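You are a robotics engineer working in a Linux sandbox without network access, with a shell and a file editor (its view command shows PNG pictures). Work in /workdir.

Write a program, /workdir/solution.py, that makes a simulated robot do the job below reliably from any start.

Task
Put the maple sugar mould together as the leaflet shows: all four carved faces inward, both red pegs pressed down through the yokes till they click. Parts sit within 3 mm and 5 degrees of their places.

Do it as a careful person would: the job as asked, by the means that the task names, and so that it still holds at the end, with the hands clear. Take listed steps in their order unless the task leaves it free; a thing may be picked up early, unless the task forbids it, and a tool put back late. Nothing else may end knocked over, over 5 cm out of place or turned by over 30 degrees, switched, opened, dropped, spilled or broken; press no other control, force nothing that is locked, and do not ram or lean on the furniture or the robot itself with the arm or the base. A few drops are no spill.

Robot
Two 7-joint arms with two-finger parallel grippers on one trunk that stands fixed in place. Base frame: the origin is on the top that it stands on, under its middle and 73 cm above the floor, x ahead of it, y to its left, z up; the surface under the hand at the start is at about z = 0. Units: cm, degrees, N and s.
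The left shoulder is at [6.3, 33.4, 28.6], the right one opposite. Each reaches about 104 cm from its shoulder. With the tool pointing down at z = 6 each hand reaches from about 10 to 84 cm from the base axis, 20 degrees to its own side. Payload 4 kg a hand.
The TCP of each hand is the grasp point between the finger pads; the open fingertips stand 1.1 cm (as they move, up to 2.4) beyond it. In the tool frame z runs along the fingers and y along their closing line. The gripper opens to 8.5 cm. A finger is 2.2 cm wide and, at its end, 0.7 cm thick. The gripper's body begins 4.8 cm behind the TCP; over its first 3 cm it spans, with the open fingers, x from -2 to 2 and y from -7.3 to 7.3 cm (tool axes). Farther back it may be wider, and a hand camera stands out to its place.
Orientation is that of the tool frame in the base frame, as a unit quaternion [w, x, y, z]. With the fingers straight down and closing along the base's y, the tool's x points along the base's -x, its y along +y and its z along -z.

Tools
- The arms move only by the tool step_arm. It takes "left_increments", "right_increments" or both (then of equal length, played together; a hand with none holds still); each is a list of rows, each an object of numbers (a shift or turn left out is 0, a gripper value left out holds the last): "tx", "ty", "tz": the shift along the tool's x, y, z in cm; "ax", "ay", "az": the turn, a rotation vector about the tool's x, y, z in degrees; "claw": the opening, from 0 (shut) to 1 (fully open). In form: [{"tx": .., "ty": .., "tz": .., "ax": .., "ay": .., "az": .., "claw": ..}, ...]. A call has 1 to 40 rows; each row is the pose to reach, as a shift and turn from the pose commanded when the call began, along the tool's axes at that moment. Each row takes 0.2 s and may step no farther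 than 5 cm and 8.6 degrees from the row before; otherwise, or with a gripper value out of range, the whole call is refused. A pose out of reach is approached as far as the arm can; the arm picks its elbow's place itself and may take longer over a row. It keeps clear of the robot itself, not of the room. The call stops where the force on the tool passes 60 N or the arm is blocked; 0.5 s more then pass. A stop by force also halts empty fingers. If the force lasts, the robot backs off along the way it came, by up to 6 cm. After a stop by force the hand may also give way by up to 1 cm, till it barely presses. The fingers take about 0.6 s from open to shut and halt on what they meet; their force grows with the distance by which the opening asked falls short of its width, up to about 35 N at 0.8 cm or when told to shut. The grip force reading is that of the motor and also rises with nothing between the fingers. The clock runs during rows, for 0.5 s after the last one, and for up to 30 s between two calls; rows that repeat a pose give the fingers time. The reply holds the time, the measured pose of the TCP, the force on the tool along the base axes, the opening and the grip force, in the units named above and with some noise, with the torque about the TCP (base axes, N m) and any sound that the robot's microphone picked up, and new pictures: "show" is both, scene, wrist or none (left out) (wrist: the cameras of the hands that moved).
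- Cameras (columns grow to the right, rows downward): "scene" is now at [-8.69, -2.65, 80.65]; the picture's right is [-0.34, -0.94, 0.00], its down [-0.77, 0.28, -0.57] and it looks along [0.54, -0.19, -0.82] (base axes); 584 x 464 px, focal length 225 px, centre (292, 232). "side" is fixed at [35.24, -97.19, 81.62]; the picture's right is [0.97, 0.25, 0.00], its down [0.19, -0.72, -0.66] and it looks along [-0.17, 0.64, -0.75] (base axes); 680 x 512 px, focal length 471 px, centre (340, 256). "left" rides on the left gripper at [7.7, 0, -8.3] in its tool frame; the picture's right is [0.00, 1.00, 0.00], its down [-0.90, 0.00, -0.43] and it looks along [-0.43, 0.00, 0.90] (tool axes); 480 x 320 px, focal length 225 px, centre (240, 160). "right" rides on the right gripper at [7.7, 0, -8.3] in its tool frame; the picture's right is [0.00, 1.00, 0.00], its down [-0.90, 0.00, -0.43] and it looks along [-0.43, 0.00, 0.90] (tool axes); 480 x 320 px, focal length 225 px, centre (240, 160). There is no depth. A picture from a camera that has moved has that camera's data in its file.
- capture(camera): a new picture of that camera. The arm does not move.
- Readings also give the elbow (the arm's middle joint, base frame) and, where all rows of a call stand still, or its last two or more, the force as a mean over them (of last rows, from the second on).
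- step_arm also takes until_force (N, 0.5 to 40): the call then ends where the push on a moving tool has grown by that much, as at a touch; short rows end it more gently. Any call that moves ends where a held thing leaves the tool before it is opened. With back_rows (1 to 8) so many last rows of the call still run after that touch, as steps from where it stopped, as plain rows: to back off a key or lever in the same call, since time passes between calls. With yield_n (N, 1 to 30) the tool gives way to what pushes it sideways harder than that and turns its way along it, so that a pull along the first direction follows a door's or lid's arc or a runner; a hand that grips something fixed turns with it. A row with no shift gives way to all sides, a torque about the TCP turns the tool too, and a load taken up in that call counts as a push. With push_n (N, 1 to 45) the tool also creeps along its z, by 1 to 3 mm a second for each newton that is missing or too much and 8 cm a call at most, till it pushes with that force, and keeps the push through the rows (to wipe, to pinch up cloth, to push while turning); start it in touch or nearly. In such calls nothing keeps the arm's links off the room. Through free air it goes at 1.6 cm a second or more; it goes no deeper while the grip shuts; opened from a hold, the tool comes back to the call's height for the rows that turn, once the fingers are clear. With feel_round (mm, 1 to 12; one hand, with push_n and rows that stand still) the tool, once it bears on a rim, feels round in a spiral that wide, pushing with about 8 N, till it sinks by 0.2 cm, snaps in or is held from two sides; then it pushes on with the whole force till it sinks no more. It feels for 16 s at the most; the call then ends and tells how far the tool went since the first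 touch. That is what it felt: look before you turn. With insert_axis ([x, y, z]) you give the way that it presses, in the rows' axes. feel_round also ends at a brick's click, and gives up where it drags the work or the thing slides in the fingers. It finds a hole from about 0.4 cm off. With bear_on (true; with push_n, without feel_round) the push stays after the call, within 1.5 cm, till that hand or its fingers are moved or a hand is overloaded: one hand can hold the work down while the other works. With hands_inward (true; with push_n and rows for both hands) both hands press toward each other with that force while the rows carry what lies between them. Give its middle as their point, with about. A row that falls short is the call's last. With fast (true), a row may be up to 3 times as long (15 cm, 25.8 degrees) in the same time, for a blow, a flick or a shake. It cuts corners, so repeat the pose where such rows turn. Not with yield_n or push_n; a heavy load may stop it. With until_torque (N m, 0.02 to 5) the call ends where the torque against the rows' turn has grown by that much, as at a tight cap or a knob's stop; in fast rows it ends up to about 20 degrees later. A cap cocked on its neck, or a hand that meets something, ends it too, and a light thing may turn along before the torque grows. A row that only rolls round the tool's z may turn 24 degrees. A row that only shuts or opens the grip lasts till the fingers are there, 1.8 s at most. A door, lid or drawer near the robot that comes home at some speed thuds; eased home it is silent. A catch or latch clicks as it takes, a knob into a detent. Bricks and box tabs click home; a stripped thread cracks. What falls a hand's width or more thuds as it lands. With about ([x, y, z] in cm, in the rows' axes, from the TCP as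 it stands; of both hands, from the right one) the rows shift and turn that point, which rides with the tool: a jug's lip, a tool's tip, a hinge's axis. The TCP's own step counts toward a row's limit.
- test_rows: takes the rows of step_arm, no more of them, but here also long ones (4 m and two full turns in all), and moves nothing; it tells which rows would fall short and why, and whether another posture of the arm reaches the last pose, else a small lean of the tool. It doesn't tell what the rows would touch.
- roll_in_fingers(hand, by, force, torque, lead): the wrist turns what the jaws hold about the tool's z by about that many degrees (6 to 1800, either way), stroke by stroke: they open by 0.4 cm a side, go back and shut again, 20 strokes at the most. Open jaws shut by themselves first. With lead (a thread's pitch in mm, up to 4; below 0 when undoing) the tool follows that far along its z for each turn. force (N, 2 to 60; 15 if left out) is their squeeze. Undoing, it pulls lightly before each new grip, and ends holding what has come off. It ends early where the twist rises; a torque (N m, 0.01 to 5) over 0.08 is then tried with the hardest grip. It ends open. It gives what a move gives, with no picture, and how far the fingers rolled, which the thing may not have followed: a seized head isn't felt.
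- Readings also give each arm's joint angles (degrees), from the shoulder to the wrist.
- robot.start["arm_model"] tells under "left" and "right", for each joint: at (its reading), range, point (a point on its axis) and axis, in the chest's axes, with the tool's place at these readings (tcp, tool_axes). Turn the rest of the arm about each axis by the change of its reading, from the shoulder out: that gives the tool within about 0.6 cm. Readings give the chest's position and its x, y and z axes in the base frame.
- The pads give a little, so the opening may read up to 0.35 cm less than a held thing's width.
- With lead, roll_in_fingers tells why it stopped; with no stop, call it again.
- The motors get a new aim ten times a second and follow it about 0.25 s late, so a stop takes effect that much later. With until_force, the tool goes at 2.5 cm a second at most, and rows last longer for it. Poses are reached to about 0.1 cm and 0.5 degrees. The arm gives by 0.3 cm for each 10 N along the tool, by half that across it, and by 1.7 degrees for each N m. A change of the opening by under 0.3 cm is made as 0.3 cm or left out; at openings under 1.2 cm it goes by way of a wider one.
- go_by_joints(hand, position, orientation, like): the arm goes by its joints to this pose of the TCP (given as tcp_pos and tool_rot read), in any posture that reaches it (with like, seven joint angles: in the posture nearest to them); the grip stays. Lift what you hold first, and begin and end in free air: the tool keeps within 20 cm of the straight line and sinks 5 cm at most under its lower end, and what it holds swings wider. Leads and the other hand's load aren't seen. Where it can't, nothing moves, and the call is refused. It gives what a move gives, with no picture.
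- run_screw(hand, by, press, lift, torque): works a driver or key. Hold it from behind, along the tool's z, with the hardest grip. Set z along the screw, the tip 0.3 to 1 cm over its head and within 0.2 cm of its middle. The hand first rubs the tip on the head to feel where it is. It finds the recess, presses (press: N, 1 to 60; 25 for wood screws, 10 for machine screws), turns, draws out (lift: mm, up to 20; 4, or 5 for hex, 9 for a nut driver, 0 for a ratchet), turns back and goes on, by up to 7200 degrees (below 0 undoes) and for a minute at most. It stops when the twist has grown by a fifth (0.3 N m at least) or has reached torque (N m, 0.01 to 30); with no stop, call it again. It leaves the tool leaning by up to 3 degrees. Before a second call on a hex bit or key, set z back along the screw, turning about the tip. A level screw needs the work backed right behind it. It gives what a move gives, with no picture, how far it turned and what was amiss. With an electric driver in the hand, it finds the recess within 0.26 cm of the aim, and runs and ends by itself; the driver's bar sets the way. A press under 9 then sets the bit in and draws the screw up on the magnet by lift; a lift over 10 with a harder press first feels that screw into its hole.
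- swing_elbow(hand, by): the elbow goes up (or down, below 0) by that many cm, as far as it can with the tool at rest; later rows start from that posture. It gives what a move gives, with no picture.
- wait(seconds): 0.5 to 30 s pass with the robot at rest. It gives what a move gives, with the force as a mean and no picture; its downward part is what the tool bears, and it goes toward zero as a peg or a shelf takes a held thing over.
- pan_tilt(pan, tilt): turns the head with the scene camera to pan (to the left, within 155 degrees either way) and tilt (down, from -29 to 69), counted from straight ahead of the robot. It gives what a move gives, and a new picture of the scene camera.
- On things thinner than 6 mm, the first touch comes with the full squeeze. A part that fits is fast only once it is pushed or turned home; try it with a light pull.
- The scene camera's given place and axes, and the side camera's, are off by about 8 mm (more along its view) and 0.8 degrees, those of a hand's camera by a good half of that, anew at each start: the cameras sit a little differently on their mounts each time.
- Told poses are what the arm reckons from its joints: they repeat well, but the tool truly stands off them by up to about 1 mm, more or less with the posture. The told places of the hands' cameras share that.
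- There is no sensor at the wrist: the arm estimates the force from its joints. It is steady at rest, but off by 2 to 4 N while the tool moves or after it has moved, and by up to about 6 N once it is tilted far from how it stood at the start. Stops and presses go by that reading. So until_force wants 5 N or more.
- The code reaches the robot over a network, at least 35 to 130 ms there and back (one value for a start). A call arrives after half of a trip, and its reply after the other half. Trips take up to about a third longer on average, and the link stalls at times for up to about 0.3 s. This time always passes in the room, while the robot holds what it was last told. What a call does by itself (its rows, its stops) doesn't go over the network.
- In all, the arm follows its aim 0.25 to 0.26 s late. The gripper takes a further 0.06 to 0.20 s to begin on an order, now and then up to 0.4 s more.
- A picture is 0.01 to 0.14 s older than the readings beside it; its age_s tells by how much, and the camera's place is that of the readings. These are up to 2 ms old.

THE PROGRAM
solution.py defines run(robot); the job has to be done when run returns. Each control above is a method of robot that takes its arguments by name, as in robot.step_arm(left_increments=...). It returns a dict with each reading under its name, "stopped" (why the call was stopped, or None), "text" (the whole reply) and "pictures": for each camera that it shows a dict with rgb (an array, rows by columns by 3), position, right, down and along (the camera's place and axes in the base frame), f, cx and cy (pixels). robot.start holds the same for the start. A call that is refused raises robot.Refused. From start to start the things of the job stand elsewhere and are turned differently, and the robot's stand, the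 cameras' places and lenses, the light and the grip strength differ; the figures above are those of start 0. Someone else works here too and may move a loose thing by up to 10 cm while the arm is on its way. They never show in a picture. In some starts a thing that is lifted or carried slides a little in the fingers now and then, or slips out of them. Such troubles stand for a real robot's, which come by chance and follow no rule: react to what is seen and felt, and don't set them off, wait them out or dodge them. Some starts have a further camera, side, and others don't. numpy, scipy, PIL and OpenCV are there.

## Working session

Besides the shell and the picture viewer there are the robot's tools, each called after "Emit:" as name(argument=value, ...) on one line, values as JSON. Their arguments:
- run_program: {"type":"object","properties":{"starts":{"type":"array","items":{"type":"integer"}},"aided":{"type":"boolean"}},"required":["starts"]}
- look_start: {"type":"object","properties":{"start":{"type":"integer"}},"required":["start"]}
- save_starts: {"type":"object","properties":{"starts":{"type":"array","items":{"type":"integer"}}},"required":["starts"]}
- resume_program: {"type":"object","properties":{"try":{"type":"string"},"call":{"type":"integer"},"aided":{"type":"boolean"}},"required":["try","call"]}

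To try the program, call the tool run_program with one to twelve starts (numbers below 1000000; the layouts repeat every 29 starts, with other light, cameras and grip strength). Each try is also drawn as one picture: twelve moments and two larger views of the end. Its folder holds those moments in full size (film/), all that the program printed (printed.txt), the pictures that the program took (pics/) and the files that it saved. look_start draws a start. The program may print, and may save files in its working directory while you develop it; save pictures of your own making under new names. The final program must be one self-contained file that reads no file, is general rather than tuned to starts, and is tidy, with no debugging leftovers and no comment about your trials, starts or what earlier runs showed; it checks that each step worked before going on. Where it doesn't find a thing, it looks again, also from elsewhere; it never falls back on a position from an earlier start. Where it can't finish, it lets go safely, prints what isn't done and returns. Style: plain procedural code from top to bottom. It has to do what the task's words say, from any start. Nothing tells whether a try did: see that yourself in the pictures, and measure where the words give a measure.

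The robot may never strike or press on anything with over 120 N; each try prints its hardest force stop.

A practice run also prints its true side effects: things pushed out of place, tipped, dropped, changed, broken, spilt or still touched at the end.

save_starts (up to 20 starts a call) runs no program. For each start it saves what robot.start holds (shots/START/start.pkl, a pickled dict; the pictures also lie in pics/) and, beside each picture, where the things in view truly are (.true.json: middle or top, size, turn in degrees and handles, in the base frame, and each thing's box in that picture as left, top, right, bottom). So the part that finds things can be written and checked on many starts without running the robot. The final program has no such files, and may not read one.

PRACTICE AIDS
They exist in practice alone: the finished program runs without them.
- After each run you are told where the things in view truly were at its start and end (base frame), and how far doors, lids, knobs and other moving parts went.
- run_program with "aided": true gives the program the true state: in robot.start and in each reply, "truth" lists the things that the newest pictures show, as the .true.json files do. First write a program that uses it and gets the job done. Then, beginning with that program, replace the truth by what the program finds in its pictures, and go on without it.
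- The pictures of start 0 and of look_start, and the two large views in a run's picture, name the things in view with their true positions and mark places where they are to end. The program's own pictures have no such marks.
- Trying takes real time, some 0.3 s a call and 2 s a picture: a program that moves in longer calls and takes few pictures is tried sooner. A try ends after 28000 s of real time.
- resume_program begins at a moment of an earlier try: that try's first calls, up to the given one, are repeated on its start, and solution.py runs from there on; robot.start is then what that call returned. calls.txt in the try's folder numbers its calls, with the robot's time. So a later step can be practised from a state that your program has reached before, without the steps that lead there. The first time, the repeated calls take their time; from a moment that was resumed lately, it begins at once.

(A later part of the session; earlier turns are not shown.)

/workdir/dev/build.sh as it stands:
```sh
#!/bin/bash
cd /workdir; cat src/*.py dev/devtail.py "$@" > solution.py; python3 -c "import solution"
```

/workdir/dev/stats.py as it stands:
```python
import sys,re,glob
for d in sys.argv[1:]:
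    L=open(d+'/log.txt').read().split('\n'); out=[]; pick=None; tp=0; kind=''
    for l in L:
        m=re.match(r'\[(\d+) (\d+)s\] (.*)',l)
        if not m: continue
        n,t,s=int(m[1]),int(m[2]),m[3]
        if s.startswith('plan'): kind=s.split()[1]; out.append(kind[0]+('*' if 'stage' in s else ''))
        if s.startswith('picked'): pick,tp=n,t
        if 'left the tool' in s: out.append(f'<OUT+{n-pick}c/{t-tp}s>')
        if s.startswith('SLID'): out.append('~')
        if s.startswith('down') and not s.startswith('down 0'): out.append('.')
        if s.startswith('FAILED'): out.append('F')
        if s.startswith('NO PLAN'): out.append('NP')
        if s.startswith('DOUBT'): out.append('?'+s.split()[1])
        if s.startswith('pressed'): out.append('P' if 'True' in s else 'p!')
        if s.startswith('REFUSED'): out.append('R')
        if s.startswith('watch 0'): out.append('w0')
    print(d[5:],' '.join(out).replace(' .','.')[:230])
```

```bash
sleep 560; cat /tmp/i1.txt /tmp/i2.txt
```

```text
0 [-68.  41.] sL0 sR3 eR62/15,15 eL71/30,30 yL21 yR21 pR1 pR47/15,15 69s
1 [-41.  66.] sL23 sR45/15,15 eL42/15,15 eL82/30,30 yL21 yR72/15,15 pR1 pR1 66s
2 [-42.  58.] sR55/15,15 sR80 eL0 eR111/45,45 yL21 yL21 pL1 pR12 65s
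3 [-57.  41.] sL0 sL3 eR42/15,15 eL114/45,45 yR29 yR70/15,15 pR14 pR72/15,15 57s
4 [-38.  62.] sL1 sR39 eL0 eL0 yR22 yL23 pR1 pR1 68s
5 [-46.  56.] sR38 sL69/30,30 eL0 eL27 yL21 yL25 pR1 pR1 55s
6 [-38.  73.] sL71/15,15 sL42/15,15* sR0 eR0 eR41/15,15 yL21 yR23 pR1 pR7 68s
7 [-40.  65.] sL44/15,15 sR49/15,15 eL0 eL26 yL21 yR26 pR1 pL1 59s
8 [-42.  56.] sR20 sL23 eL0 eR43/15,15 yL21 yR29 pR1 pR1 60s
15 [-47.  49.] sR0 sL3 eL0 eR75/30,30 yL21 yL21 pR1 pR1 82s
16 [-38.  69.] sR132/45,45 sL18* sR30 eL68/15,15 eR83/30,30 yR21 yL49 pR1 pR44 75s
17 [-38.  70.] sL0 sL91/30,30 eL0 eR0 yR21 yR21 pR1 pR3 63s
18 [-38.  69.] sL41/15,15 sL78/15,15 eR0 eR2 yR21 yL21 pL1 pR1 58s
19 [-38.  62.] sR19 sL64/30,30 eL0 eR5 yL21 yL24 pR1 pR1 70s
20 [-62.  41.] sR0 sR28 eL44/15,15 eR64/30,30 yL21 yR25 pR1 pR10 63s
21 [-38.  71.] sL43/15,15 sR69/30,30 eR0 eL2 yL21 yR21 pR1 pR3 77s
22 [-41.  62.] sL8 sL107/30,30 eL0 eL45/15,15 yR22 yL28 pR1 pR1 59s
23 [-38.  60.] sL4 sR47/15,15 eL0 eL40/15,15 yL21 yR67/15,15 pR1 pR1 46s
```

```bash
sleep 330; tail -n 6 /tmp/i1.txt /tmp/i2.txt; cd /workdir; dev/build.sh; df -h /workdir | tail -1
```

```text
==> /tmp/i1.txt <==
9 [-67.  38.] sL5 sL30 eL43/15,15 eR61/15,15 yR22 yR66/15,15 pR1 pR93/15,15 51s
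10 [-49.  61.] sL34 sR68/30,30 eL7 eL86/30,30 yL21 yR71/15,15 pR1 pR1 53s
11 [-62.  38.] sR0 sR25 eL0 eR44/15,15 yL21 yR21 pR1 pR1 44s
12 [-58.  43.] sR19 sR29 eR69/30,30 eL72/30,30 yR29 yL30 pR1 pR47/15,15 44s
13 [-44.  60.] sL0 sR60/15,15 eL0 eL61/15,15 yR28 yL75/15,15 pR1 pL4 50s
14 [-51.  52.] sR0 sR65/15,15 eL0 eL15 yL21 yL72/15,15 pR1 pR1 48s

==> /tmp/i2.txt <==
23 [-38.  60.] sL4 sR47/15,15 eL0 eL40/15,15 yL21 yR67/15,15 pR1 pR1 46s
24 [-57.  50.] sR0 sR20 eL0 eR44/15,15 yL21 yR30 pR1 pR3 48s
25 [-38.  62.] sL49/15,15 sR85/15,15 eL0 eL0 yL21 yR128/45,45 pR1 pR1 50s
26 [-38.  69.] sL40/15,15 sL44/15,15 eR0 eR4 yR32 yR74/15,15 pL1 pR50/15,15 47s
27 [-62.  38.] sL0 sL28 eR62/30,30 eL139/45,45 yL34 yR113/45,45 pR49/15,15 pR90/30,30 47s
28 [-38.  65.] sR34 sL66/15,15 eL15 eR32 yL21 yR23 pR1 pR1 63s
/dev/vda        252G   23G   59G  29% /
```

Emit:
run_program(starts=[212,213,214,215,216,217,218,219,220,221,222,223])

```text
start 212: the program ran to its end; ended at 1729 s after 590 calls; force stops 0; side effects: none; picture: runs/025_start212/film.png
truly, at the start (base frame, cm): mould base middle [16.3, -14.8, 1.1], turned 14.0 degrees; mould side middle [21.2, 12.1, 3.3], turned -68.0 degrees; mould end middle [19.2, -37.1, 3.9], turned -115.0 degrees; notched yoke middle [4.4, -51.5, 1.5], turned -158.0 degrees; mould side middle [29.7, 17.2, 3.3], turned -100.0 degrees; mould end middle [32.4, -40.2, 3.9], turned -89.0 degrees; notched yoke middle [19.0, -61.8, 1.5], turned -164.0 degrees; locking peg middle [35.9, -48.2, 5.3], turned 63.0 degrees; locking peg middle [33.6, -52.7, 5.3], turned 63.0 degrees; plastic tumbler middle [46.0, -49.0, 5.3], turned 90.0 degrees; plastic tumbler middle [49.0, -58.0, 5.3], turned 90.0 degrees; leaflet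 middle [49.6, 16.5, 13.3], turned -84.0 degrees; water pitcher middle [46.2, -22.1, 9.5], turned 120.0 degrees; peg block middle [34.8, -50.4, 1.6], turned -117.0 degrees; plastic tumbler middle [49.0, -40.0, 5.3], turned 90.0 degrees
truly, at the end (base frame, cm): mould base middle [16.5, -14.7, 1.1], turned 14.0 degrees; mould side middle [15.7, -11.4, 4.7], turned 14.0 degrees; mould end middle [21.3, -13.5, 6.1], turned -76.0 degrees; notched yoke middle [9.2, -16.4, 7.5], turned 14.0 degrees; mould side middle [17.3, -18.0, 4.7], turned -166.0 degrees; mould end middle [11.7, -15.9, 6.1], turned 104.0 degrees; notched yoke middle [23.8, -12.9, 7.5], turned 14.0 degrees; locking peg middle [23.8, -12.9, 6.1], turned 14.0 degrees; locking peg middle [9.3, -16.4, 6.1], turned 134.0 degrees; cubby 12 door middle [42.9, 72.1, 37.8], turned to 0.0 degrees (shut 0.0, open 95.0); cubby 11 door middle [12.9, 72.1, 37.8], turned to 0.0 degrees (shut 0.0, open 95.0); peg block middle [34.8, -50.4, 1.6], turned -117.0 degrees; plastic tumbler middle [46.0, -49.0, 5.3], turned 90.0 degrees; plastic tumbler middle [49.0, -58.0, 5.3], turned 90.0 degrees; plastic tumbler middle [49.0, -40.0, 5.3], turned 90.0 degrees; water pitcher middle [46.2, -22.1, 9.5], turned 120.0 degrees
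truly, parts that move: cubby 12 door turns from 0 (shut) to 95 (open) degrees: 0 at the start, 0 to 0 on the way, 0 at the end; cubby 11 door turns from 0 (shut) to 95 (open) degrees: 0 at the start, 0 to 0 on the way, 0 at the end
The mould is together.

start 213: the program ran to its end; ended at 1069 s after 391 calls; force stops 0; side effects: none; picture: runs/025_start213/film.png
truly, at the start (base frame, cm): mould base middle [22.5, 17.7, 1.1], turned -166.0 degrees; mould side middle [23.6, 40.9, 3.3], turned -90.0 degrees; mould end middle [12.2, -17.6, 3.9], turned -122.0 degrees; notched yoke middle [19.4, -6.0, 1.5], turned 89.0 degrees; mould side middle [33.3, 40.8, 3.3], turned -122.0 degrees; mould end middle [16.3, -25.3, 3.9], turned -65.0 degrees; notched yoke middle [21.1, -44.9, 1.5], turned -128.0 degrees; locking peg middle [33.9, -23.4, 5.3], turned 90.0 degrees; locking peg middle [33.9, -28.4, 5.3], turned 90.0 degrees; water pitcher middle [51.2, 2.9, 9.5], turned 120.0 degrees; plastic tumbler middle [51.0, -24.0, 5.3], turned 90.0 degrees; plastic tumbler middle [54.0, -15.0, 5.3], turned 90.0 degrees; plastic tumbler middle [54.0, -33.0, 5.3], turned 90.0 degrees; peg block middle [33.9, -25.9, 1.6], turned -90.0 degrees; leaflet middle [54.7, 39.5, 13.3], turned -97.0 degrees
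truly, at the end (base frame, cm): mould base middle [22.5, 17.8, 1.1], turned -167.0 degrees; mould side middle [21.7, 21.1, 4.7], turned 13.0 degrees; mould end middle [27.3, 19.0, 6.1], turned -77.0 degrees; notched yoke middle [29.7, 19.4, 7.5], turned 13.0 degrees; mould side middle [23.2, 14.5, 4.7], turned -167.0 degrees; mould end middle [17.6, 16.7, 6.1], turned 103.0 degrees; notched yoke middle [15.1, 16.1, 7.5], turned -167.0 degrees; locking peg middle [15.1, 16.1, 6.1], turned 13.0 degrees; locking peg middle [29.7, 19.4, 6.1], turned 13.0 degrees; leaflet middle [54.7, 39.5, 13.3], turned -97.0 degrees; peg block middle [33.9, -25.9, 1.6], turned -90.0 degrees; plastic tumbler middle [54.0, -33.0, 5.3], turned 90.0 degrees; plastic tumbler middle [51.0, -24.0, 5.3], turned 90.0 degrees
The mould is together.

start 214: the program ran to its end; ended at 1343 s after 491 calls; force stops 0; side effects: none; picture: runs/025_start214/film.png
truly, at the start (base frame, cm): mould base middle [15.0, 4.2, 1.1], turned -86.0 degrees; mould side middle [28.0, 20.4, 3.3], turned -89.0 degrees; mould end middle [31.9, -25.4, 3.9], turned -118.0 degrees; notched yoke middle [41.5, -59.8, 1.5], turned -72.0 degrees; mould side middle [39.4, 4.7, 3.3], turned -68.0 degrees; mould end middle [27.2, -44.5, 3.9], turned -87.0 degrees; notched yoke middle [24.4, -14.1, 1.5], turned 5.0 degrees; locking peg middle [36.3, -38.2, 5.3], turned 109.0 degrees; locking peg middle [37.9, -42.9, 5.3], turned 109.0 degrees; plastic tumbler middle [54.0, -53.0, 5.3], turned 90.0 degrees; plastic tumbler middle [51.0, -44.0, 5.3], turned 90.0 degrees; water pitcher middle [51.2, -17.1, 9.5], turned 120.0 degrees; plastic tumbler middle [54.0, -35.0, 5.3], turned 90.0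 degrees; peg block middle [37.1, -40.5, 1.6], turned -71.0 degrees; leaflet middle [56.2, 16.8, 13.3], turned -89.0 degrees
truly, at the end (base frame, cm): mould base middle [14.8, 4.2, 1.1], turned -87.0 degrees; mould side middle [18.2, 4.4, 4.7], turned -87.0 degrees; mould end middle [15.1, -0.8, 6.1], turned -177.0 degrees; notched yoke middle [14.4, 11.6, 7.5], turned 93.0 degrees; mould side middle [11.4, 4.0, 4.7], turned 93.0 degrees; mould end middle [14.5, 9.2, 6.1], turned 3.0 degrees; notched yoke middle [15.3, -3.3, 7.5], turned 93.0 degrees; locking peg middle [14.4, 11.6, 6.1], turned 112.0 degrees; locking peg middle [15.3, -3.3, 6.1], turned -71.0 degrees; cubby 11 door middle [17.9, 77.1, 37.8], turned to 0.0 degrees (shut 0.0, open 95.0); cubby 12 door middle [47.9, 77.1, 37.8], turned to 0.0 degrees (shut 0.0, open 95.0); peg block middle [37.1, -40.5, 1.6], turned -71.0 degrees; plastic tumbler middle [51.0, -44.0, 5.3], turned 90.0 degrees; plastic tumbler middle [54.0, -53.0, 5.3], turned 90.0 degrees; plastic tumbler middle [54.0, -35.0, 5.3], turned 90.0 degrees; cubby 7 door middle [17.9, 77.1, 67.8], turned to 0.0 degrees (shut 0.0, open 95.0)
truly, parts that move: cubby 12 door turns from 0 (shut) to 95 (open) degrees: 0 at the start, 0 to 0 on the way, 0 at the end; cubby 11 door turns from 0 (shut) to 95 (open) degrees: 0 at the start, 0 to 0 on the way, 0 at the end; cubby 7 door turns from 0 (shut) to 95 (open) degrees: 0 at the start, 0 to 0 on the way, 0 at the end
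The mould is together.

start 215: the program ran to its end; ended at 972 s after 394 calls; force stops 0; side effects: none; picture: runs/025_start215/film.png
truly, at the start (base frame, cm): mould base middle [14.8, -9.7, 1.1], turned 82.0 degrees; mould side middle [16.5, 15.1, 3.3], turned -64.0 degrees; mould end middle [16.1, -31.8, 3.9], turned -119.0 degrees; notched yoke middle [30.4, -32.7, 1.5], turned -89.0 degrees; mould side middle [25.6, 16.2, 3.3], turned -98.0 degrees; mould end middle [13.4, -47.7, 3.9], turned -121.0 degrees; notched yoke middle [38.0, -42.2, 1.5], turned 3.0 degrees; locking peg middle [30.4, -50.6, 5.3], turned 86.0 degrees; locking peg middle [30.0, -55.6, 5.3], turned 86.0 degrees; water pitcher middle [51.2, -17.1, 9.5], turned 120.0 degrees; leaflet middle [49.2, 22.0, 13.3], turned -91.0 degrees; plastic tumbler middle [51.0, -44.0, 5.3], turned 90.0 degrees; plastic tumbler middle [54.0, -53.0, 5.3], turned 90.0 degrees; peg block middle [30.2, -53.1, 1.6], turned -94.0 degrees; plastic tumbler middle [54.0, -35.0, 5.3], turned 90.0 degrees
truly, at the end (base frame, cm): mould base middle [14.8, -9.6, 1.1], turned 81.0 degrees; mould side middle [11.4, -9.1, 4.7], turned 81.0 degrees; mould end middle [14.0, -14.6, 6.1], turned 171.0 degrees; notched yoke middle [13.6, -17.0, 7.5], turned 81.0 degrees; mould side middle [18.1, -10.1, 4.7], turned -99.0 degrees; mould end middle [15.5, -4.7, 6.1], turned -9.0 degrees; notched yoke middle [15.9, -2.2, 7.5], turned -99.0 degrees; locking peg middle [15.9, -2.2, 6.1], turned 81.0 degrees; locking peg middle [13.6, -16.9, 6.1], turned -98.0 degrees; cubby 11 door middle [17.9, 77.1, 37.8], turned to 0.0 degrees (shut 0.0, open 95.0); cubby 12 door middle [47.9, 77.1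, 37.8], turned to 0.0 degrees (shut 0.0, open 95.0); peg block middle [30.2, -53.1, 1.6], turned -94.0 degrees; plastic tumbler middle [51.0, -44.0, 5.3], turned 90.0 degrees; plastic tumbler middle [54.0, -53.0, 5.3], turned 90.0 degrees; plastic tumbler middle [54.0, -35.0, 5.3], turned 90.0 degrees; leaflet middle [49.2, 22.0, 13.3], turned -91.0 degrees
truly, parts that move: cubby 12 door turns from 0 (shut) to 95 (open) degrees: 0 at the start, 0 to 0 on the way, 0 at the end; cubby 11 door turns from 0 (shut) to 95 (open) degrees: 0 at the start, 0 to 0 on the way, 0 at the end; cubby 7 door turns from 0 (shut) to 95 (open) degrees: 0 at the start, 0 to 0 on the way, 0 at the end
The mould is together.

start 216: the program ran to its end; ended at 1744 s after 650 calls; force stops 0; side effects: none; picture: runs/025_start216/film.png
truly, at the start (base frame, cm): mould base middle [26.7, 11.3, 1.1], turned -13.0 degrees; mould side middle [27.8, 34.8, 3.3], turned -98.0 degrees; mould end middle [24.9, -6.2, 3.9], turned -78.0 degrees; notched yoke middle [35.7, -38.6, 1.5], turned 13.0 degrees; mould side middle [38.0, 39.9, 3.3], turned -79.0 degrees; mould end middle [24.4, -22.6, 3.9], turned -82.0 degrees; notched yoke middle [3.7, -25.8, 1.5], turned 91.0 degrees; locking peg middle [30.7, -19.6, 5.3], turned 78.0 degrees; locking peg middle [29.6, -24.4, 5.3], turned 78.0 degrees; plastic tumbler middle [54.0, -15.0, 5.3], turned 90.0 degrees; water pitcher middle [51.2, 2.9, 9.5], turned 120.0 degrees; plastic tumbler middle [51.0, -24.0, 5.3], turned 90.0 degrees; leaflet middle [56.7, 39.0, 13.3], turned -92.0 degrees; peg block middle [30.1, -22.0, 1.6], turned -102.0 degrees; plastic tumbler middle [54.0, -33.0, 5.3], turned 90.0 degrees
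truly, at the end (base frame, cm): mould base middle [27.1, 11.2, 1.1], turned -13.0 degrees; mould side middle [28.0, 14.5, 4.7], turned -13.0 degrees; mould end middle [32.0, 10.0, 6.1], turned -103.0 degrees; notched yoke middle [19.9, 12.9, 7.5], turned 167.0 degrees; mould side middle [26.4, 7.9, 4.7], turned 167.0 degrees; mould end middle [22.3, 12.3, 6.1], turned 77.0 degrees; notched yoke middle [34.5, 9.5, 7.5], turned 167.0 degrees; locking peg middle [34.5, 9.5, 6.1], turned 167.0 degrees; locking peg middle [19.8, 13.0, 6.1], turned 167.0 degrees; leaflet middle [56.7, 39.0, 13.3], turned -92.0 degrees; plastic tumbler middle [54.0, -33.0, 5.3], turned 90.0 degrees; peg block middle [30.1, -22.0, 1.6], turned -102.0 degrees; plastic tumbler middle [51.0, -24.0, 5.3], turned 90.0 degrees
The mould is together.

start 217: the program ran to its end; ended at 2892 s after 913 calls; force stops 0; side effects: none; picture: runs/025_start217/film.png
truly, at the start (base frame, cm): mould base middle [20.8, 4.3, 1.1], turned -170.0 degrees; mould side middle [19.3, 30.2, 3.3], turned -101.0 degrees; mould end middle [30.7, -30.6, 3.9], turned -80.0 degrees; notched yoke middle [22.2, -40.0, 1.5], turned -176.0 degrees; mould side middle [31.1, 22.9, 3.3], turned -59.0 degrees; mould end middle [19.9, -27.3, 3.9], turned -121.0 degrees; notched yoke middle [26.2, -18.3, 1.5], turned 0.0 degrees; locking peg middle [33.2, -43.8, 5.3], turned 117.0 degrees; locking peg middle [35.5, -48.2, 5.3], turned 117.0 degrees; plastic tumbler middle [54.0, -43.0, 5.3], turned 90.0 degrees; water pitcher middle [51.2, -7.1, 9.5], turned 120.0 degrees; peg block middle [34.4, -46.0, 1.6], turned -63.0 degrees; plastic tumbler middle [51.0, -34.0, 5.3], turned 90.0 degrees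; plastic tumbler middle [54.0, -25.0, 5.3], turned 90.0 degrees; leaflet middle [53.8, 29.9, 13.3], turned -100.0 degrees
truly, at the end (base frame, cm): mould base middle [20.9, 4.3, 1.1], turned -170.0 degrees; mould side middle [20.3, 7.6, 4.7], turned 9.0 degrees; mould end middle [25.8, 5.0, 6.1], turned -81.0 degrees; notched yoke middle [28.3, 5.4, 7.5], turned -171.0 degrees; mould side middle [21.5, 0.9, 4.7], turned -171.0 degrees; mould end middle [16.0, 3.4, 6.1], turned 99.0 degrees; notched yoke middle [13.5, 3.0, 7.5], turned -171.0 degrees; locking peg middle [13.4, 3.0, 6.1], turned 26.0 degrees; locking peg middle [28.3, 5.4, 6.1], turned 20.0 degrees; peg block middle [34.4, -46.0, 1.6], turned -62.0 degrees; plastic tumbler middle [54.0, -43.0, 5.3], turned 90.0 degrees; cubby 11 door middle [17.9, 87.1, 37.8], turned to 0.0 degrees (shut 0.0, open 95.0); plastic tumbler middle [51.0, -34.0, 5.3], turned 90.0 degrees; leaflet middle [53.8, 29.9, 13.3], turned -100.0 degrees; cubby 12 door middle [47.9, 87.1, 37.8], turned to 0.0 degrees (shut 0.0, open 95.0)
truly, parts that move: cubby 12 door turns from 0 (shut) to 95 (open) degrees: 0 at the start, 0 to 0 on the way, 0 at the end; cubby 11 door turns from 0 (shut) to 95 (open) degrees: 0 at the start, 0 to 0 on the way, 0 at the end
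The mould is together.

start 218: the program ran to its end; ended at 1003 s after 393 calls; force stops 0; side effects: none; picture: runs/025_start218/film.png
truly, at the start (base frame, cm): mould base middle [22.3, 2.6, 1.1], turned -162.0 degrees; mould side middle [21.9, 26.7, 3.3], turned -109.0 degrees; mould end middle [30.3, -21.4, 3.9], turned -50.0 degrees; notched yoke middle [19.7, -10.2, 1.5], turned -74.0 degrees; mould side middle [35.5, 27.6, 3.3], turned -99.0 degrees; mould end middle [17.1, -39.3, 3.9], turned -70.0 degrees; notched yoke middle [7.0, -19.4, 1.5], turned -12.0 degrees; locking peg middle [36.4, -29.4, 5.3], turned 126.0 degrees; locking peg middle [39.4, -33.5, 5.3], turned 126.0 degrees; water pitcher middle [51.2, -7.1, 9.5], turned 120.0 degrees; plastic tumbler middle [51.0, -34.0, 5.3], turned 90.0 degrees; plastic tumbler middle [54.0, -25.0, 5.3], turned 90.0 degrees; leaflet middle [54.1, 27.4, 13.3], turned -84.0 degrees; plastic tumbler middle [54.0, -43.0, 5.3], turned 90.0 degrees; peg block middle [37.9, -31.4, 1.6], turned -54.0 degrees
truly, at the end (base frame, cm): mould base middle [22.3, 2.7, 1.1], turned -162.0 degrees; mould side middle [21.3, 5.9, 4.7], turned 18.0 degrees; mould end middle [27.1, 4.3, 6.1], turned -72.0 degrees; notched yoke middle [29.5, 5.0, 7.5], turned 18.0 degrees; mould side middle [23.4, -0.5, 4.7], turned -162.0 degrees; mould end middle [17.5, 1.2, 6.1], turned 108.0 degrees; notched yoke middle [15.2, 0.4, 7.5], turned 18.0 degrees; locking peg middle [29.5, 4.9, 6.1], turned 19.0 degrees; locking peg middle [15.1, 0.4, 6.1], turned 18.0 degrees; peg block middle [37.8, -31.4, 1.6], turned -54.0 degrees; plastic tumbler middle [54.0, -43.0, 5.3], turned 90.0 degrees; plastic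 tumbler middle [51.0, -34.0, 5.3], turned 90.0 degrees; leaflet middle [54.1, 27.4, 13.3], turned -84.0 degrees
truly, parts that move: cubby 11 door turns from 0 (shut) to 95 (open) degrees: 0 at the start, 0 to 0 on the way, 0 at the end; cubby 12 door turns from 0 (shut) to 95 (open) degrees: 0 at the start, 0 to 0 on the way, 0 at the end
The mould is together.

start 219: the program ran to its end; ended at 1261 s after 444 calls; force stops 0; side effects: none; picture: runs/025_start219/film.png
truly, at the start (base frame, cm): mould base middle [20.5, 24.3, 1.1], turned -107.0 degrees; mould side middle [13.4, 49.7, 3.3], turned -61.0 degrees; mould end middle [11.4, 1.8, 3.9], turned -107.0 degrees; notched yoke middle [12.2, -12.7, 1.5], turned 159.0 degrees; mould side middle [27.1, 51.0, 3.3], turned -104.0 degrees; mould end middle [20.1, -13.7, 3.9], turned -104.0 degrees; notched yoke middle [20.5, 6.0, 1.5], turned -118.0 degrees; locking peg middle [27.5, -16.2, 5.3], turned 123.0 degrees; locking peg middle [30.3, -20.4, 5.3], turned 123.0 degrees; leaflet middle [44.6, 47.8, 13.3], turned -90.0 degrees; water pitcher middle [41.2, 12.9, 9.5], turned 120.0 degrees; plastic tumbler middle [44.0, -5.0, 5.3], turned 90.0 degrees; plastic tumbler middle [41.0, -14.0, 5.3], turned 90.0 degrees; peg block middle [28.9, -18.3, 1.6], turned -57.0 degrees; plastic tumbler middle [44.0, -23.0, 5.3], turned 90.0 degrees
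truly, at the end (base frame, cm): mould base middle [20.5, 24.7, 1.1], turned -107.0 degrees; mould side middle [23.7, 23.8, 4.7], turned -107.0 degrees; mould end middle [19.0, 20.0, 6.1], turned 163.0 degrees; notched yoke middle [18.3, 17.5, 7.5], turned 73.0 degrees; mould side middle [17.2, 25.8, 4.7], turned 73.0 degrees; mould end middle [21.9, 29.5, 6.1], turned -17.0 degrees; notched yoke middle [22.6, 31.9, 7.5], turned -107.0 degrees; locking peg middle [18.3, 17.5, 6.1], turned 73.0 degrees; locking peg middle [22.6, 31.9, 6.1], turned -138.0 degrees; leaflet middle [44.6, 47.8, 13.3], turned -90.0 degrees; plastic tumbler middle [44.0, -23.0, 5.3], turned 90.0 degrees
The mould is together.

start 220: the program ran to its end; ended at 989 s after 363 calls; force stops 0; side effects: none; picture: runs/025_start220/film.png
truly, at the start (base frame, cm): mould base middle [30.2, 20.6, 1.1], turned 104.0 degrees; mould side middle [20.5, 44.8, 3.3], turned -61.0 degrees; mould end middle [26.4, -1.1, 3.9], turned -124.0 degrees; notched yoke middle [16.8, 23.2, 1.5], turned 155.0 degrees; mould side middle [38.9, 43.7, 3.3], turned -113.0 degrees; mould end middle [21.0, -21.5, 3.9], turned -122.0 degrees; notched yoke middle [3.9, 12.7, 1.5], turned -88.0 degrees; locking peg middle [32.0, -21.7, 5.3], turned 127.0 degrees; locking peg middle [35.0, -25.7, 5.3], turned 127.0 degrees; leaflet middle [55.6, 48.4, 13.3], turned -91.0 degrees; water pitcher middle [51.2, 12.9, 9.5], turned 120.0 degrees; plastic tumbler middle [54.0, -5.0, 5.3], turned 90.0 degrees; plastic tumbler middle [51.0, -14.0, 5.3], turned 90.0 degrees; peg block middle [33.5, -23.7, 1.6], turned -53.0 degrees; plastic tumbler middle [54.0, -23.0, 5.3], turned 90.0 degrees
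truly, at the end (base frame, cm): mould base middle [30.3, 20.7, 1.1], turned 104.0 degrees; mould side middle [27.0, 19.9, 4.7], turned 104.0 degrees; mould end middle [29.1, 25.5, 6.1], turned 14.0 degrees; notched yoke middle [32.1, 13.4, 7.5], turned 104.0 degrees; mould side middle [33.6, 21.5, 4.7], turned -76.0 degrees; mould end middle [31.6, 15.8, 6.1], turned -166.0 degrees; notched yoke middle [28.4, 27.9, 7.5], turned 104.0 degrees; locking peg middle [28.4, 27.9, 6.1], turned 105.0 degrees; locking peg middle [32.1, 13.3, 6.1], turned 105.0 degrees; leaflet middle [55.6, 48.4, 13.3], turned -91.0 degrees; peg block middle [33.5, -23.7, 1.6], turned -53.0 degrees
The mould is together.

start 221: the program ran to its end; ended at 1027 s after 375 calls; force stops 0; side effects: none; picture: runs/025_start221/film.png
truly, at the start (base frame, cm): mould base middle [26.1, 25.0, 1.1], turned 165.0 degrees; mould side middle [24.4, 50.1, 3.3], turned -86.0 degrees; mould end middle [17.4, -2.6, 3.9], turned -104.0 degrees; notched yoke middle [34.1, 11.0, 1.5], turned -102.0 degrees; mould side middle [33.2, 45.3, 3.3], turned -100.0 degrees; mould end middle [30.9, -18.7, 3.9], turned -86.0 degrees; notched yoke middle [22.0, -20.9, 1.5], turned 121.0 degrees; locking peg middle [41.1, -14.9, 5.3], turned 66.0 degrees; locking peg middle [39.0, -19.4, 5.3], turned 66.0 degrees; leaflet middle [50.4, 48.0, 13.3], turned -89.0 degrees; water pitcher middle [51.2, 12.9, 9.5], turned 120.0 degrees; plastic tumbler middle [54.0, -5.0, 5.3], turned 90.0 degrees; plastic tumbler middle [51.0, -14.0, 5.3], turned 90.0 degrees; peg block middle [40.0, -17.2, 1.6], turned -114.0 degrees; plastic tumbler middle [54.0, -23.0, 5.3], turned 90.0 degrees
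truly, at the end (base frame, cm): mould base middle [26.0, 24.9, 1.1], turned 164.0 degrees; mould side middle [25.1, 21.6, 4.7], turned 164.0 degrees; mould end middle [30.8, 23.6, 6.1], turned -106.0 degrees; notched yoke middle [18.8, 27.0, 7.5], turned -16.0 degrees; mould side middle [26.9, 28.2, 4.7], turned -16.0 degrees; mould end middle [21.2, 26.3, 6.1], turned 74.0 degrees; notched yoke middle [33.2, 22.8, 7.5], turned -16.0 degrees; locking peg middle [18.8, 27.0, 6.1], turned 164.0 degrees; locking peg middle [33.2, 22.8, 6.1], turned 164.0 degrees; leaflet middle [50.4, 48.0, 13.3], turned -89.0 degrees
The mould is together.

start 222: the program ran to its end; ended at 992 s after 381 calls; force stops 0; side effects: none; picture: runs/025_start222/film.png
truly, at the start (base frame, cm): mould base middle [19.0, 11.1, 1.1], turned 73.0 degrees; mould side middle [20.4, 40.7, 3.3], turned -109.0 degrees; mould end middle [12.5, -11.8, 3.9], turned -106.0 degrees; notched yoke middle [20.2, -24.6, 1.5], turned 111.0 degrees; mould side middle [31.7, 31.2, 3.3], turned -97.0 degrees; mould end middle [27.1, -16.0, 3.9], turned -129.0 degrees; notched yoke middle [31.0, -29.3, 1.5], turned 167.0 degrees; locking peg middle [42.5, -21.4, 5.3], turned 91.0 degrees; locking peg middle [42.5, -26.4, 5.3], turned 91.0 degrees; water pitcher middle [51.2, 2.9, 9.5], turned 120.0 degrees; plastic tumbler middle [51.0, -24.0, 5.3], turned 90.0 degrees; plastic tumbler middle [54.0, -33.0, 5.3], turned 90.0 degrees; peg block middle [42.5, -23.9, 1.6], turned -89.0 degrees; plastic tumbler middle [54.0, -15.0, 5.3], turned 90.0 degrees; leaflet middle [47.5, 40.5, 13.3], turned -94.0 degrees
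truly, at the end (base frame, cm): mould base middle [19.0, 11.2, 1.1], turned 72.0 degrees; mould side middle [15.8, 12.3, 4.7], turned 72.0 degrees; mould end middle [17.4, 6.4, 6.1], turned 162.0 degrees; notched yoke middle [21.4, 18.3, 7.5], turned 72.0 degrees; mould side middle [22.2, 10.1, 4.7], turned -108.0 degrees; mould end middle [20.6, 15.9, 6.1], turned -18.0 degrees; notched yoke middle [16.6, 4.1, 7.5], turned -108.0 degrees; locking peg middle [21.3, 18.2, 6.1], turned -108.0 degrees; locking peg middle [16.6, 4.1, 6.1], turned -109.0 degrees; leaflet middle [47.5, 40.5, 13.3], turned -94.0 degrees; plastic tumbler middle [54.0, -33.0, 5.3], turned 90.0 degrees; peg block middle [42.5, -23.9, 1.6], turned -89.0 degrees; plastic tumbler middle [51.0, -24.0, 5.3], turned 90.0 degrees
The mould is together.

start 223: the program ran to its end; ended at 1993 s after 679 calls; force stops 0; side effects: none; picture: runs/025_start223/film.png
truly, at the start (base frame, cm): mould base middle [15.2, -3.5, 1.1], turned 94.0 degrees; mould side middle [20.7, 19.4, 3.3], turned -104.0 degrees; mould end middle [28.2, -35.0, 3.9], turned -115.0 degrees; notched yoke middle [30.7, -57.9, 1.5], turned -49.0 degrees; mould side middle [33.9, 21.0, 3.3], turned -76.0 degrees; mould end middle [13.0, -48.3, 3.9], turned -79.0 degrees; notched yoke middle [25.9, -22.3, 1.5], turned -2.0 degrees; locking peg middle [32.6, -43.5, 5.3], turned 98.0 degrees; locking peg middle [33.4, -48.4, 5.3], turned 98.0 degrees; plastic tumbler middle [54.0, -53.0, 5.3], turned 90.0 degrees; water pitcher middle [51.2, -17.1, 9.5], turned 120.0 degrees; plastic tumbler middle [51.0, -44.0, 5.3], turned 90.0 degrees; peg block middle [33.0, -45.9, 1.6], turned -82.0 degrees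; plastic tumbler middle [54.0, -35.0, 5.3], turned 90.0 degrees; leaflet middle [48.7, 19.8, 13.3], turned -90.0 degrees
truly, at the end (base frame, cm): mould base middle [15.2, -3.6, 1.1], turned 93.0 degrees; mould side middle [18.6, -3.4, 4.7], turned -87.0 degrees; mould end middle [15.5, -8.5, 6.1], turned -177.0 degrees; notched yoke middle [14.8, 3.9, 7.5], turned 93.0 degrees; mould side middle [11.8, -3.8, 4.7], turned 93.0 degrees; mould end middle [14.9, 1.4, 6.1], turned 3.0 degrees; notched yoke middle [15.7, -11.0, 7.5], turned 93.0 degrees; locking peg middle [14.8, 3.9, 6.1], turned -103.0 degrees; locking peg middle [15.7, -11.0, 6.1], turned -86.0 degrees; cubby 11 door middle [17.9, 77.1, 37.8], turned to 0.0 degrees (shut 0.0, open 95.0); cubby 12 door middle [47.9, 77.1, 37.8], turned to 0.0 degrees (shut 0.0, open 95.0); peg block middle [33.0, -45.9, 1.6], turned -81.0 degrees; plastic tumbler middle [51.0, -44.0, 5.3], turned 90.0 degrees; plastic tumbler middle [54.0, -53.0, 5.3], turned 90.0 degrees; plastic tumbler middle [54.0, -35.0, 5.3], turned 90.0 degrees; leaflet middle [48.7, 19.8, 13.3], turned -90.0 degrees
truly, parts that move: cubby 12 door turns from 0 (shut) to 95 (open) degrees: 0 at the start, 0 to 0 on the way, 0 at the end; cubby 11 door turns from 0 (shut) to 95 (open) degrees: 0 at the start, 0 to 0 on the way, 0 at the end; cubby 7 door turns from 0 (shut) to 95 (open) degrees: 0 at the start, 0 to 0 on the way, 0 at the end
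The mould is together.
```

```bash
cd /workdir; python3 dev/stats.py runs/025* | cut -c1-250; for s in 212 216 217 223; do echo == $s; grep -v "refit\|around\|\] mould\|miss \|watch\|carving\|\] held\|\] last\|STOP\|found \|seated\|picked" runs/025_start$s/log.txt | cut -c1-150 | head -70; done | head -230
```

```text
025_start212 s s e ~ F e ~ e ~ y ?yoke <OUT+2c/5s> F y ~ y ~ ~. p ?base F P p ?peg F p ~ P
025_start213 s s e e y y ~. p P p P
025_start214 s s e ~ e ~ y ~ y ~. p P p <OUT+4c/9s> F p* ~ p P
025_start215 s s e ~ e y ~. y p P p P
025_start216 s s e ~ e y ?yoke ~ y.. ~... ~..... ~.. F y* ~ y p ?peg F p P p ~ P
025_start217 s s e <OUT+1c/2s> F e e y <OUT+2c/3s> F y* F y* y y <OUT+6c/15s> F F y* y* y R ~. p P p <OUT+5c/14s> F p* p P
025_start218 s s e e ~ y y p. P p ~ P
025_start219 s R s* s e ~ e y y p ~ ~ ~. P p ~ ~ ~ p! p! P
025_start220 s s e e y y ~ p P p P
025_start221 s ~ s ~ e ~ e ~ y ~ y p P p P
025_start222 s s e e y y p P p P
025_start223 s <OUT+2c/4s> F s <OUT+1c/3s> F R R s s e <OUT+4c/7s> F e e ?end F e ~ y ~ y ~ p P p P
== 212
[82 261s] down 0 [-0.036  0.039 -0.046 -0.091 -0.053 -0.017] -0.035 [0.5 0.  0.3]
[115 332s] down 0 [-0.017  0.045  0.004  0.374 -0.193 -0.184] 0.043 [3.4 0.8 1.9]
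[138 393s] SLID [-0.232  0.04   0.133 -0.012  2.111  0.006] 0.471 0.471 192.000 85
[149 427s] FAILED
[164 461s] SLID [ 0.178  0.03   0.354  0.012 -2.792  0.016] 0.630 0.558 183.400 85
[169 474s] down 0 [-0.038 -0.001  0.043  0.121 -0.414  0.31 ] 0.067 [2.7 0.8 4.8]
[195 535s] SLID [ 0.18   0.009 -0.179  0.005 -0.022  0.025] 0.454 0.454 71.600 304
[206 568s] down 0 [ 0.045 -0.052  0.124  0.064  0.318  0.385] 0.142 [-0.6  1.4 -1.6]
[221 607s] DOUBT yoke 0.482 116.400
[224 613s] SOUND heard: thud
[224 613s] FAILED
[299 870s] SLID [ 0.006 -0.061 -0.078 -0.017  0.572 -0.183] 0.730 0.730 267.600 1
[310 885s] down 0 [-0.106  0.019  0.021  0.042  0.454  0.518] 0.066 [ 0.4 -0.7 -2.6]
[334 945s] SLID [ 0.131 -0.026 -0.317  0.024  0.876  0.009] 0.717 0.717 276.100 1
[345 961s] SLID [ 0.214 -0.011 -0.051 -0.003 -5.214  0.051] 0.683 0.000 104.000 85
[345 961s] down 0 [ 0.083 -0.003  0.762  0.086 -5.334  0.285] 1.284 [-0.7  1.1 -2.1]
[356 978s] down 1 [ 0.061  0.029  0.4    0.088 -0.162  0.424] 0.417 [-1.7  0.8 -0.6]
[391 1078s] down 0 [ 0.081 -0.081  0.018  0.093 -0.274  0.001] 0.023 [-1.2  1.1  5. ]
[400 1096s] DOUBT base 0.424 193.000
[400 1096s] FAILED
[459 1312s] touch 0.547 [-1.6  1.1 -1.6]
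[460 1317s] SOUND heard: snap
[460 1317s] pressed 0.107 [-1.4  1.1  0.9] True
[466 1343s] DOUBT peg 0.310 62.300
[466 1343s] FAILED
[537 1589s] SLID [-0.226 -0.007  0.163  0.005  1.617 -0.004] 0.648 0.648 157.800 1
[546 1610s] felt -0.890 [-1.4  0.2 -2.5]
[550 1617s] down 0 [ 0.048 -0.117 -0.051 -0.223  0.055  0.128] -0.047 [-2.4  0.3  1. ]
[563 1651s] touch 0.740 [ 1.8 -0.1  3.2]
[564 1657s] SOUND heard: snap
[564 1657s] pressed 0.060 [-1.  -0.2 30.1] True
[590 1729s] cpu 418.554
== 216
[85 268s] down 0 [ 0.019  0.039 -0.039  0.099 -0.014 -0.024] -0.036 [ 0.3 -2.4 -0.6]
[117 339s] down 0 [ 0.003  0.052  0.053 -0.018  0.049  0.119] 0.062 [-0.9  0.3  2. ]
[138 406s] SLID [ 0.121 -0.001 -0.196 -0.005 -0.383 -0.034] 0.707 0.707 221.200 1
[149 426s] down 0 [-0.043  0.005  0.071 -0.037 -0.049 -0.256] 0.074 [-0.1 -0.1  1.1]
[184 500s] down 0 [-0.048 -0.041  0.035  0.15  -0.377 -0.454] 0.057 [-0.6 -0.2  2.8]
[197 534s] DOUBT yoke 0.548 128.800
[218 576s] SLID [ 0.132  0.005 -0.232  0.003  0.264  0.009] 0.568 0.568 78.800 1
[218 576s] down 0 [-0.214  0.063  0.131 -0.047  0.554 -0.056] 0.186 [0.1 0.2 1.2]
[257 712s] felt -0.730 [ 0.5 -3.2 -0.8]
[260 713s] down 0 [ 0.02  -0.003  0.816 -0.046  0.413  0.161] 0.857 [ 0.9 -2.1 -0.2]
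[269 733s] felt -0.690 [-0.4 -0.3  0. ]
[272 735s] down 1 [0.042 0.027 0.798 0.005 0.253 0.043] 0.823 [-0.5 -0.9  0.8]
[281 756s] felt -0.690 [ 3.2 -1.1  3.9]
[284 757s] down 2 [-0.025  0.044  0.891  0.086 -0.051  0.089] 0.898 [ 2.6 -1.5  1.2]
[295 771s] SLID [ 0.192 -0.01  -0.096  0.006 -1.706 -0.016] 0.804 0.804 236.200 1
[295 771s] down 3 [ 0.067  0.037  0.846  0.212  1.78  -0.024] 1.023 [ 0.8  0.1 -0.6]
[304 791s] felt -0.570 [ 0.4 -0.9  2.2]
[307 792s] down 4 [ 0.099 -0.042  0.916  0.193  0.196 -0.004] 0.938 [ 1.3 -0.6 -0.6]
[316 813s] felt -0.700 [ 0.8 -1.7 -0.4]
[319 815s] down 5 [ 0.112  0.027  0.848 -0.281  0.245  0.504] 0.877 [ 0.6 -1.6  0. ]
[328 834s] felt -0.620 [ 1.3 -1.7  0.5]
[331 836s] SLID [ 0.064 -0.019 -0.002  0.005 -1.934  0.032] 0.757 0.757 226.500 1
[331 836s] down 6 [ 0.018  0.047  0.883 -0.127  1.908 -0.265] 1.072 [-0.2 -2.  -0.2]
[340 856s] felt -0.680 [ 2.3 -1.4 -1. ]
[343 858s] down 7 [0.044 0.019 0.86  0.06  0.543 0.693] 0.914 [ 2.  -0.6  0.1]
[352 878s] felt -0.530 [ 0.7 -1.   3. ]
[355 879s] down 8 [-0.016 -0.042  1.046 -0.138  0.036  0.355] 1.052 [-0.1 -0.7  0.9]
[364 899s] felt -0.490 [ 2.  -2.3  3.5]
[367 901s] down 9 [ 0.099 -0.17   0.993 -0.344 -0.131 -0.488] 1.012 [ 0.6 -1.3  0.6]
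[376 920s] felt -0.470 [3.  0.5 4.4]
[379 922s] down 10 [-0.065 -0.046  1.046 -0.073 -0.108  0.354] 1.058 [1.1 0.  0.9]
[388 942s] felt -0.710 [ 0.6 -1.9  3.6]
[391 943s] SLID [ 0.061 -0.013 -0.001  0.006 -1.591  0.009] 0.755 0.755 204.200 1
[391 943s] down 11 [ 0.112 -0.024  0.838 -0.362  1.165  0.02 ] 0.958 [ 0.3 -2.1  0.7]
[400 961s] felt -0.470 [ 0.2 -2.7  5.2]
[403 963s] down 12 [-0.133 -0.057  1.085 -0.129  0.071  0.416] 1.094 [-0.3 -1.9  0.8]
[406 966s] FAILED
[433 1044s] plan yoke left 15.569 [   5.618   -0.011    3.062 -179.343    0.024   15.34 ] stage [ 20.  -6.   0.  -0.  -0. -90.]
[439 1091s] SLID [-0.029 -0.001 -0.217 -0.004  2.114  0.027] 0.734 0.734 220.300 1
[441 1099s] put down 0.317
[473 1163s] down 0 [-0.006  0.002  0.03   0.511  0.12   0.563] 0.050 [-0.7  0.7  2.3]
[485 1218s] DOUBT peg 0.416 63.200
[485 1218s] FAILED
[569 1501s] down 0 [ 0.236 -0.055 -0.003 -0.133 -0.439  0.165] 0.005 [ 0.  -2.9  6.9]
[580 1526s] touch 0.455 [ 0.5 -3.5  0.9]
[581 1532s] SOUND heard: snap
[581 1532s] pressed 0.075 [-1.1 -3.8  0.5] True
[606 1606s] SLID [-0.012 -0.02   0.118  0.021  1.066 -0.001] 0.714 0.714 155.100 1
[609 1620s] felt -0.830 [-1.2 -2.9 -2. ]
[613 1627s] down 0 [ 0.093 -0.036  0.018 -0.005  0.388  0.062] 0.025 [-0.2 -3.9  5.4]
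[625 1654s] touch 0.677 [ 1.7 -0.4  2.2]
[626 1659s] SOUND heard: snap
[626 1659s] pressed 0.077 [ 0.4 -3.3  4.8] True
[650 1744s] cpu 460.003
== 217
[97 303s] down 0 [-0.002 -0.035 -0.01  -0.153 -0.028  0.006] -0.003 [-0.9 -1.8  1.5]
[129 366s] down 0 [ 0.049 -0.008  0.041 -0.195 -0.266  0.131] 0.090 [-1.3 -1.  -0.4]
[146 417s] FAILED
[229 676s] down 0 [-0.099 -0.03   0.023 -0.306 -0.165  0.005] 0.036 [-1.4  0.   2.2]
[261 746s] down 0 [-0.048 -0.031  0.06  -0.204 -0.156 -0.042] 0.071 [-0.6 -0.3  3.3]
[277 788s] FAILED
[337 1000s] plan yoke right 101.752 [ -1.152  -1.602   1.5    41.769 100.84  100.84 ] stage [  33.5    -12.       5.6   -127.279    0.     127.279]
[342 1040s] FAILED
[408 1270s] plan yoke right 111.406 [ -0.814  -1.86    1.5   -87.752  23.513 -23.513] stage [ 19.25  -19.299   5.6   -46.724  80.928  46.724]
[427 1353s] put down 0.047
[462 1436s] down 0 [ 0.083  0.049  0.058 -0.498  0.148 -0.297] 0.081 [-1.2 -1.3  2.9]
[485 1492s] SOUND heard: thud
[485 1492s] FAILED
[548 1708s] PUSH left [ 44.147   7.01    4.277 127.279 127.279  -0.   ] [-5.9  0.   0. ] True
[554 1739s] pushed [-5.727 -0.14   0.083] [ 0.9 -2.8  4.5]
[555 1740s] FAILED
[615 1955s] plan yoke right 80.717 [-0.421  2.023  1.5   89.439 11.775 11.775] stage [ 32.    -13.5     1.      0.    127.279 127.279]
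[637 2052s] put down -0.007
[641 2057s] plan yoke left 116.273 [  1.152   1.602   1.5    84.923 -35.176 -35.176] stage [ 30.701 -11.25    5.6   110.402 -29.582 110.402]
[661 2180s] put down -0.116
[697 2271s] SLID [ 0.216  0.012 -0.009 -0.013 -6.285  0.002] 0.740 0.362 195.300 85
[697 2271s] down 0 [ 0.033  0.001  0.717 -0.113 -6.632  0.656] 1.367 [-2.4 -5.3  9.2]
[708 2286s] down 1 [ 0.08  -0.049  0.057 -0.075 -0.317  0.124] 0.089 [-1.7 -3.   5.4]
[741 2369s] down 0 [-0.161  0.038 -0.024  0.072  0.765  0.105] -0.012 [-0.9 -1.3  5.1]
[752 2395s] touch 0.613 [-0.1  0.4  0.4]
[753 2401s] SOUND heard: snap
[753 2401s] pressed 0.073 [-1.1  0.1  2.5] True
[770 2445s] SOUND heard: thud
[770 2445s] FAILED
[830 2657s] plan peg left 7.603 [-1.686  0.     8.6    0.    90.     0.   ] stage [ 15.265 -18.      0.389   0.     85.5     0.   ]
[849 2729s] put down 0.082
[881 2795s] down 0 [ 0.113 -0.038  0.128  0.212 -0.101 -0.166] 0.132 [-3.4  1.8  6.4]
[892 2821s] touch 0.676 [-1.3  0.6  1.4]
[893 2826s] SOUND heard: snap
[893 2826s] pressed 0.116 [-0.7 -0.6  1.4] True
[913 2892s] cpu 721.859
== 223
[71 233s] FAILED
[148 551s] FAILED
[252 873s] down 0 [ 0.041 -0.017  0.014 -0.407 -0.017 -0.016] 0.023 [-2.1 -0.7  4.9]
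[285 930s] down 0 [ 0.011 -0.017  0.024 -0.027  0.008  0.064] 0.026 [-2.7 -2.1  1.3]
[306 979s] SOUND heard: thud
[306 979s] FAILED
[396 1275s] down 0 [ 0.029  0.015  0.025 -0.212 -0.022  0.181] 0.029 [-2.3  0.2  3.3]
[408 1298s] DOUBT end 0.558 123.400
[408 1298s] FAILED
[483 1541s] SLID [ 0.248 -0.032 -0.335 -0.006 -1.933 -0.053] 0.596 0.596 124.400 1
[494 1562s] down 0 [0.013 0.016 0.082 0.188 0.255 0.272] 0.098 [ 0.3 -0.4  6.9]
[529 1635s] SLID [ 0.188 -0.027 -0.072  0.008 -3.308  0.057] 0.726 0.726 158.900 1
[529 1635s] down 0 [-0.036  0.018  0.289 -0.024  3.213  0.905] 0.603 [-0.1  0.9  6. ]
[554 1692s] SLID [ 0.06  -0.001 -0.092 -0.004  1.872 -0.012] 0.683 0.683 187.100 1
[565 1706s] down 0 [ 0.082 -0.016  0.021 -0.096 -0.187  0.577] 0.041 [-1.3 -0.7  1.8]
[570 1711s] BASE MOVED [ 0.986 -0.054  0.001  0.     0.003  0.033] 0.405 0.260
[598 1790s] down 0 [-0.023  0.024  0.011  0.209  0.122  0.183] 0.015 [-2.7 -1.2  7.7]
[609 1815s] touch 0.634 [-1.7 -0.8 -0.4]
[610 1820s] SOUND heard: snap
[610 1820s] pressed 0.174 [-1.9 -2.   0.4] True
[642 1889s] down 0 [-0.056 -0.007  0.092  0.113  0.293  0.185] 0.098 [-1.8 -0.4  6.1]
[655 1924s] touch 0.643 [-1.5  0.1 -0.8]
[656 1930s] SOUND heard: snap
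[656 1930s] pressed 0.023 [-2.6  0.1  1.8] True
[679 1993s] cpu 662.559
```

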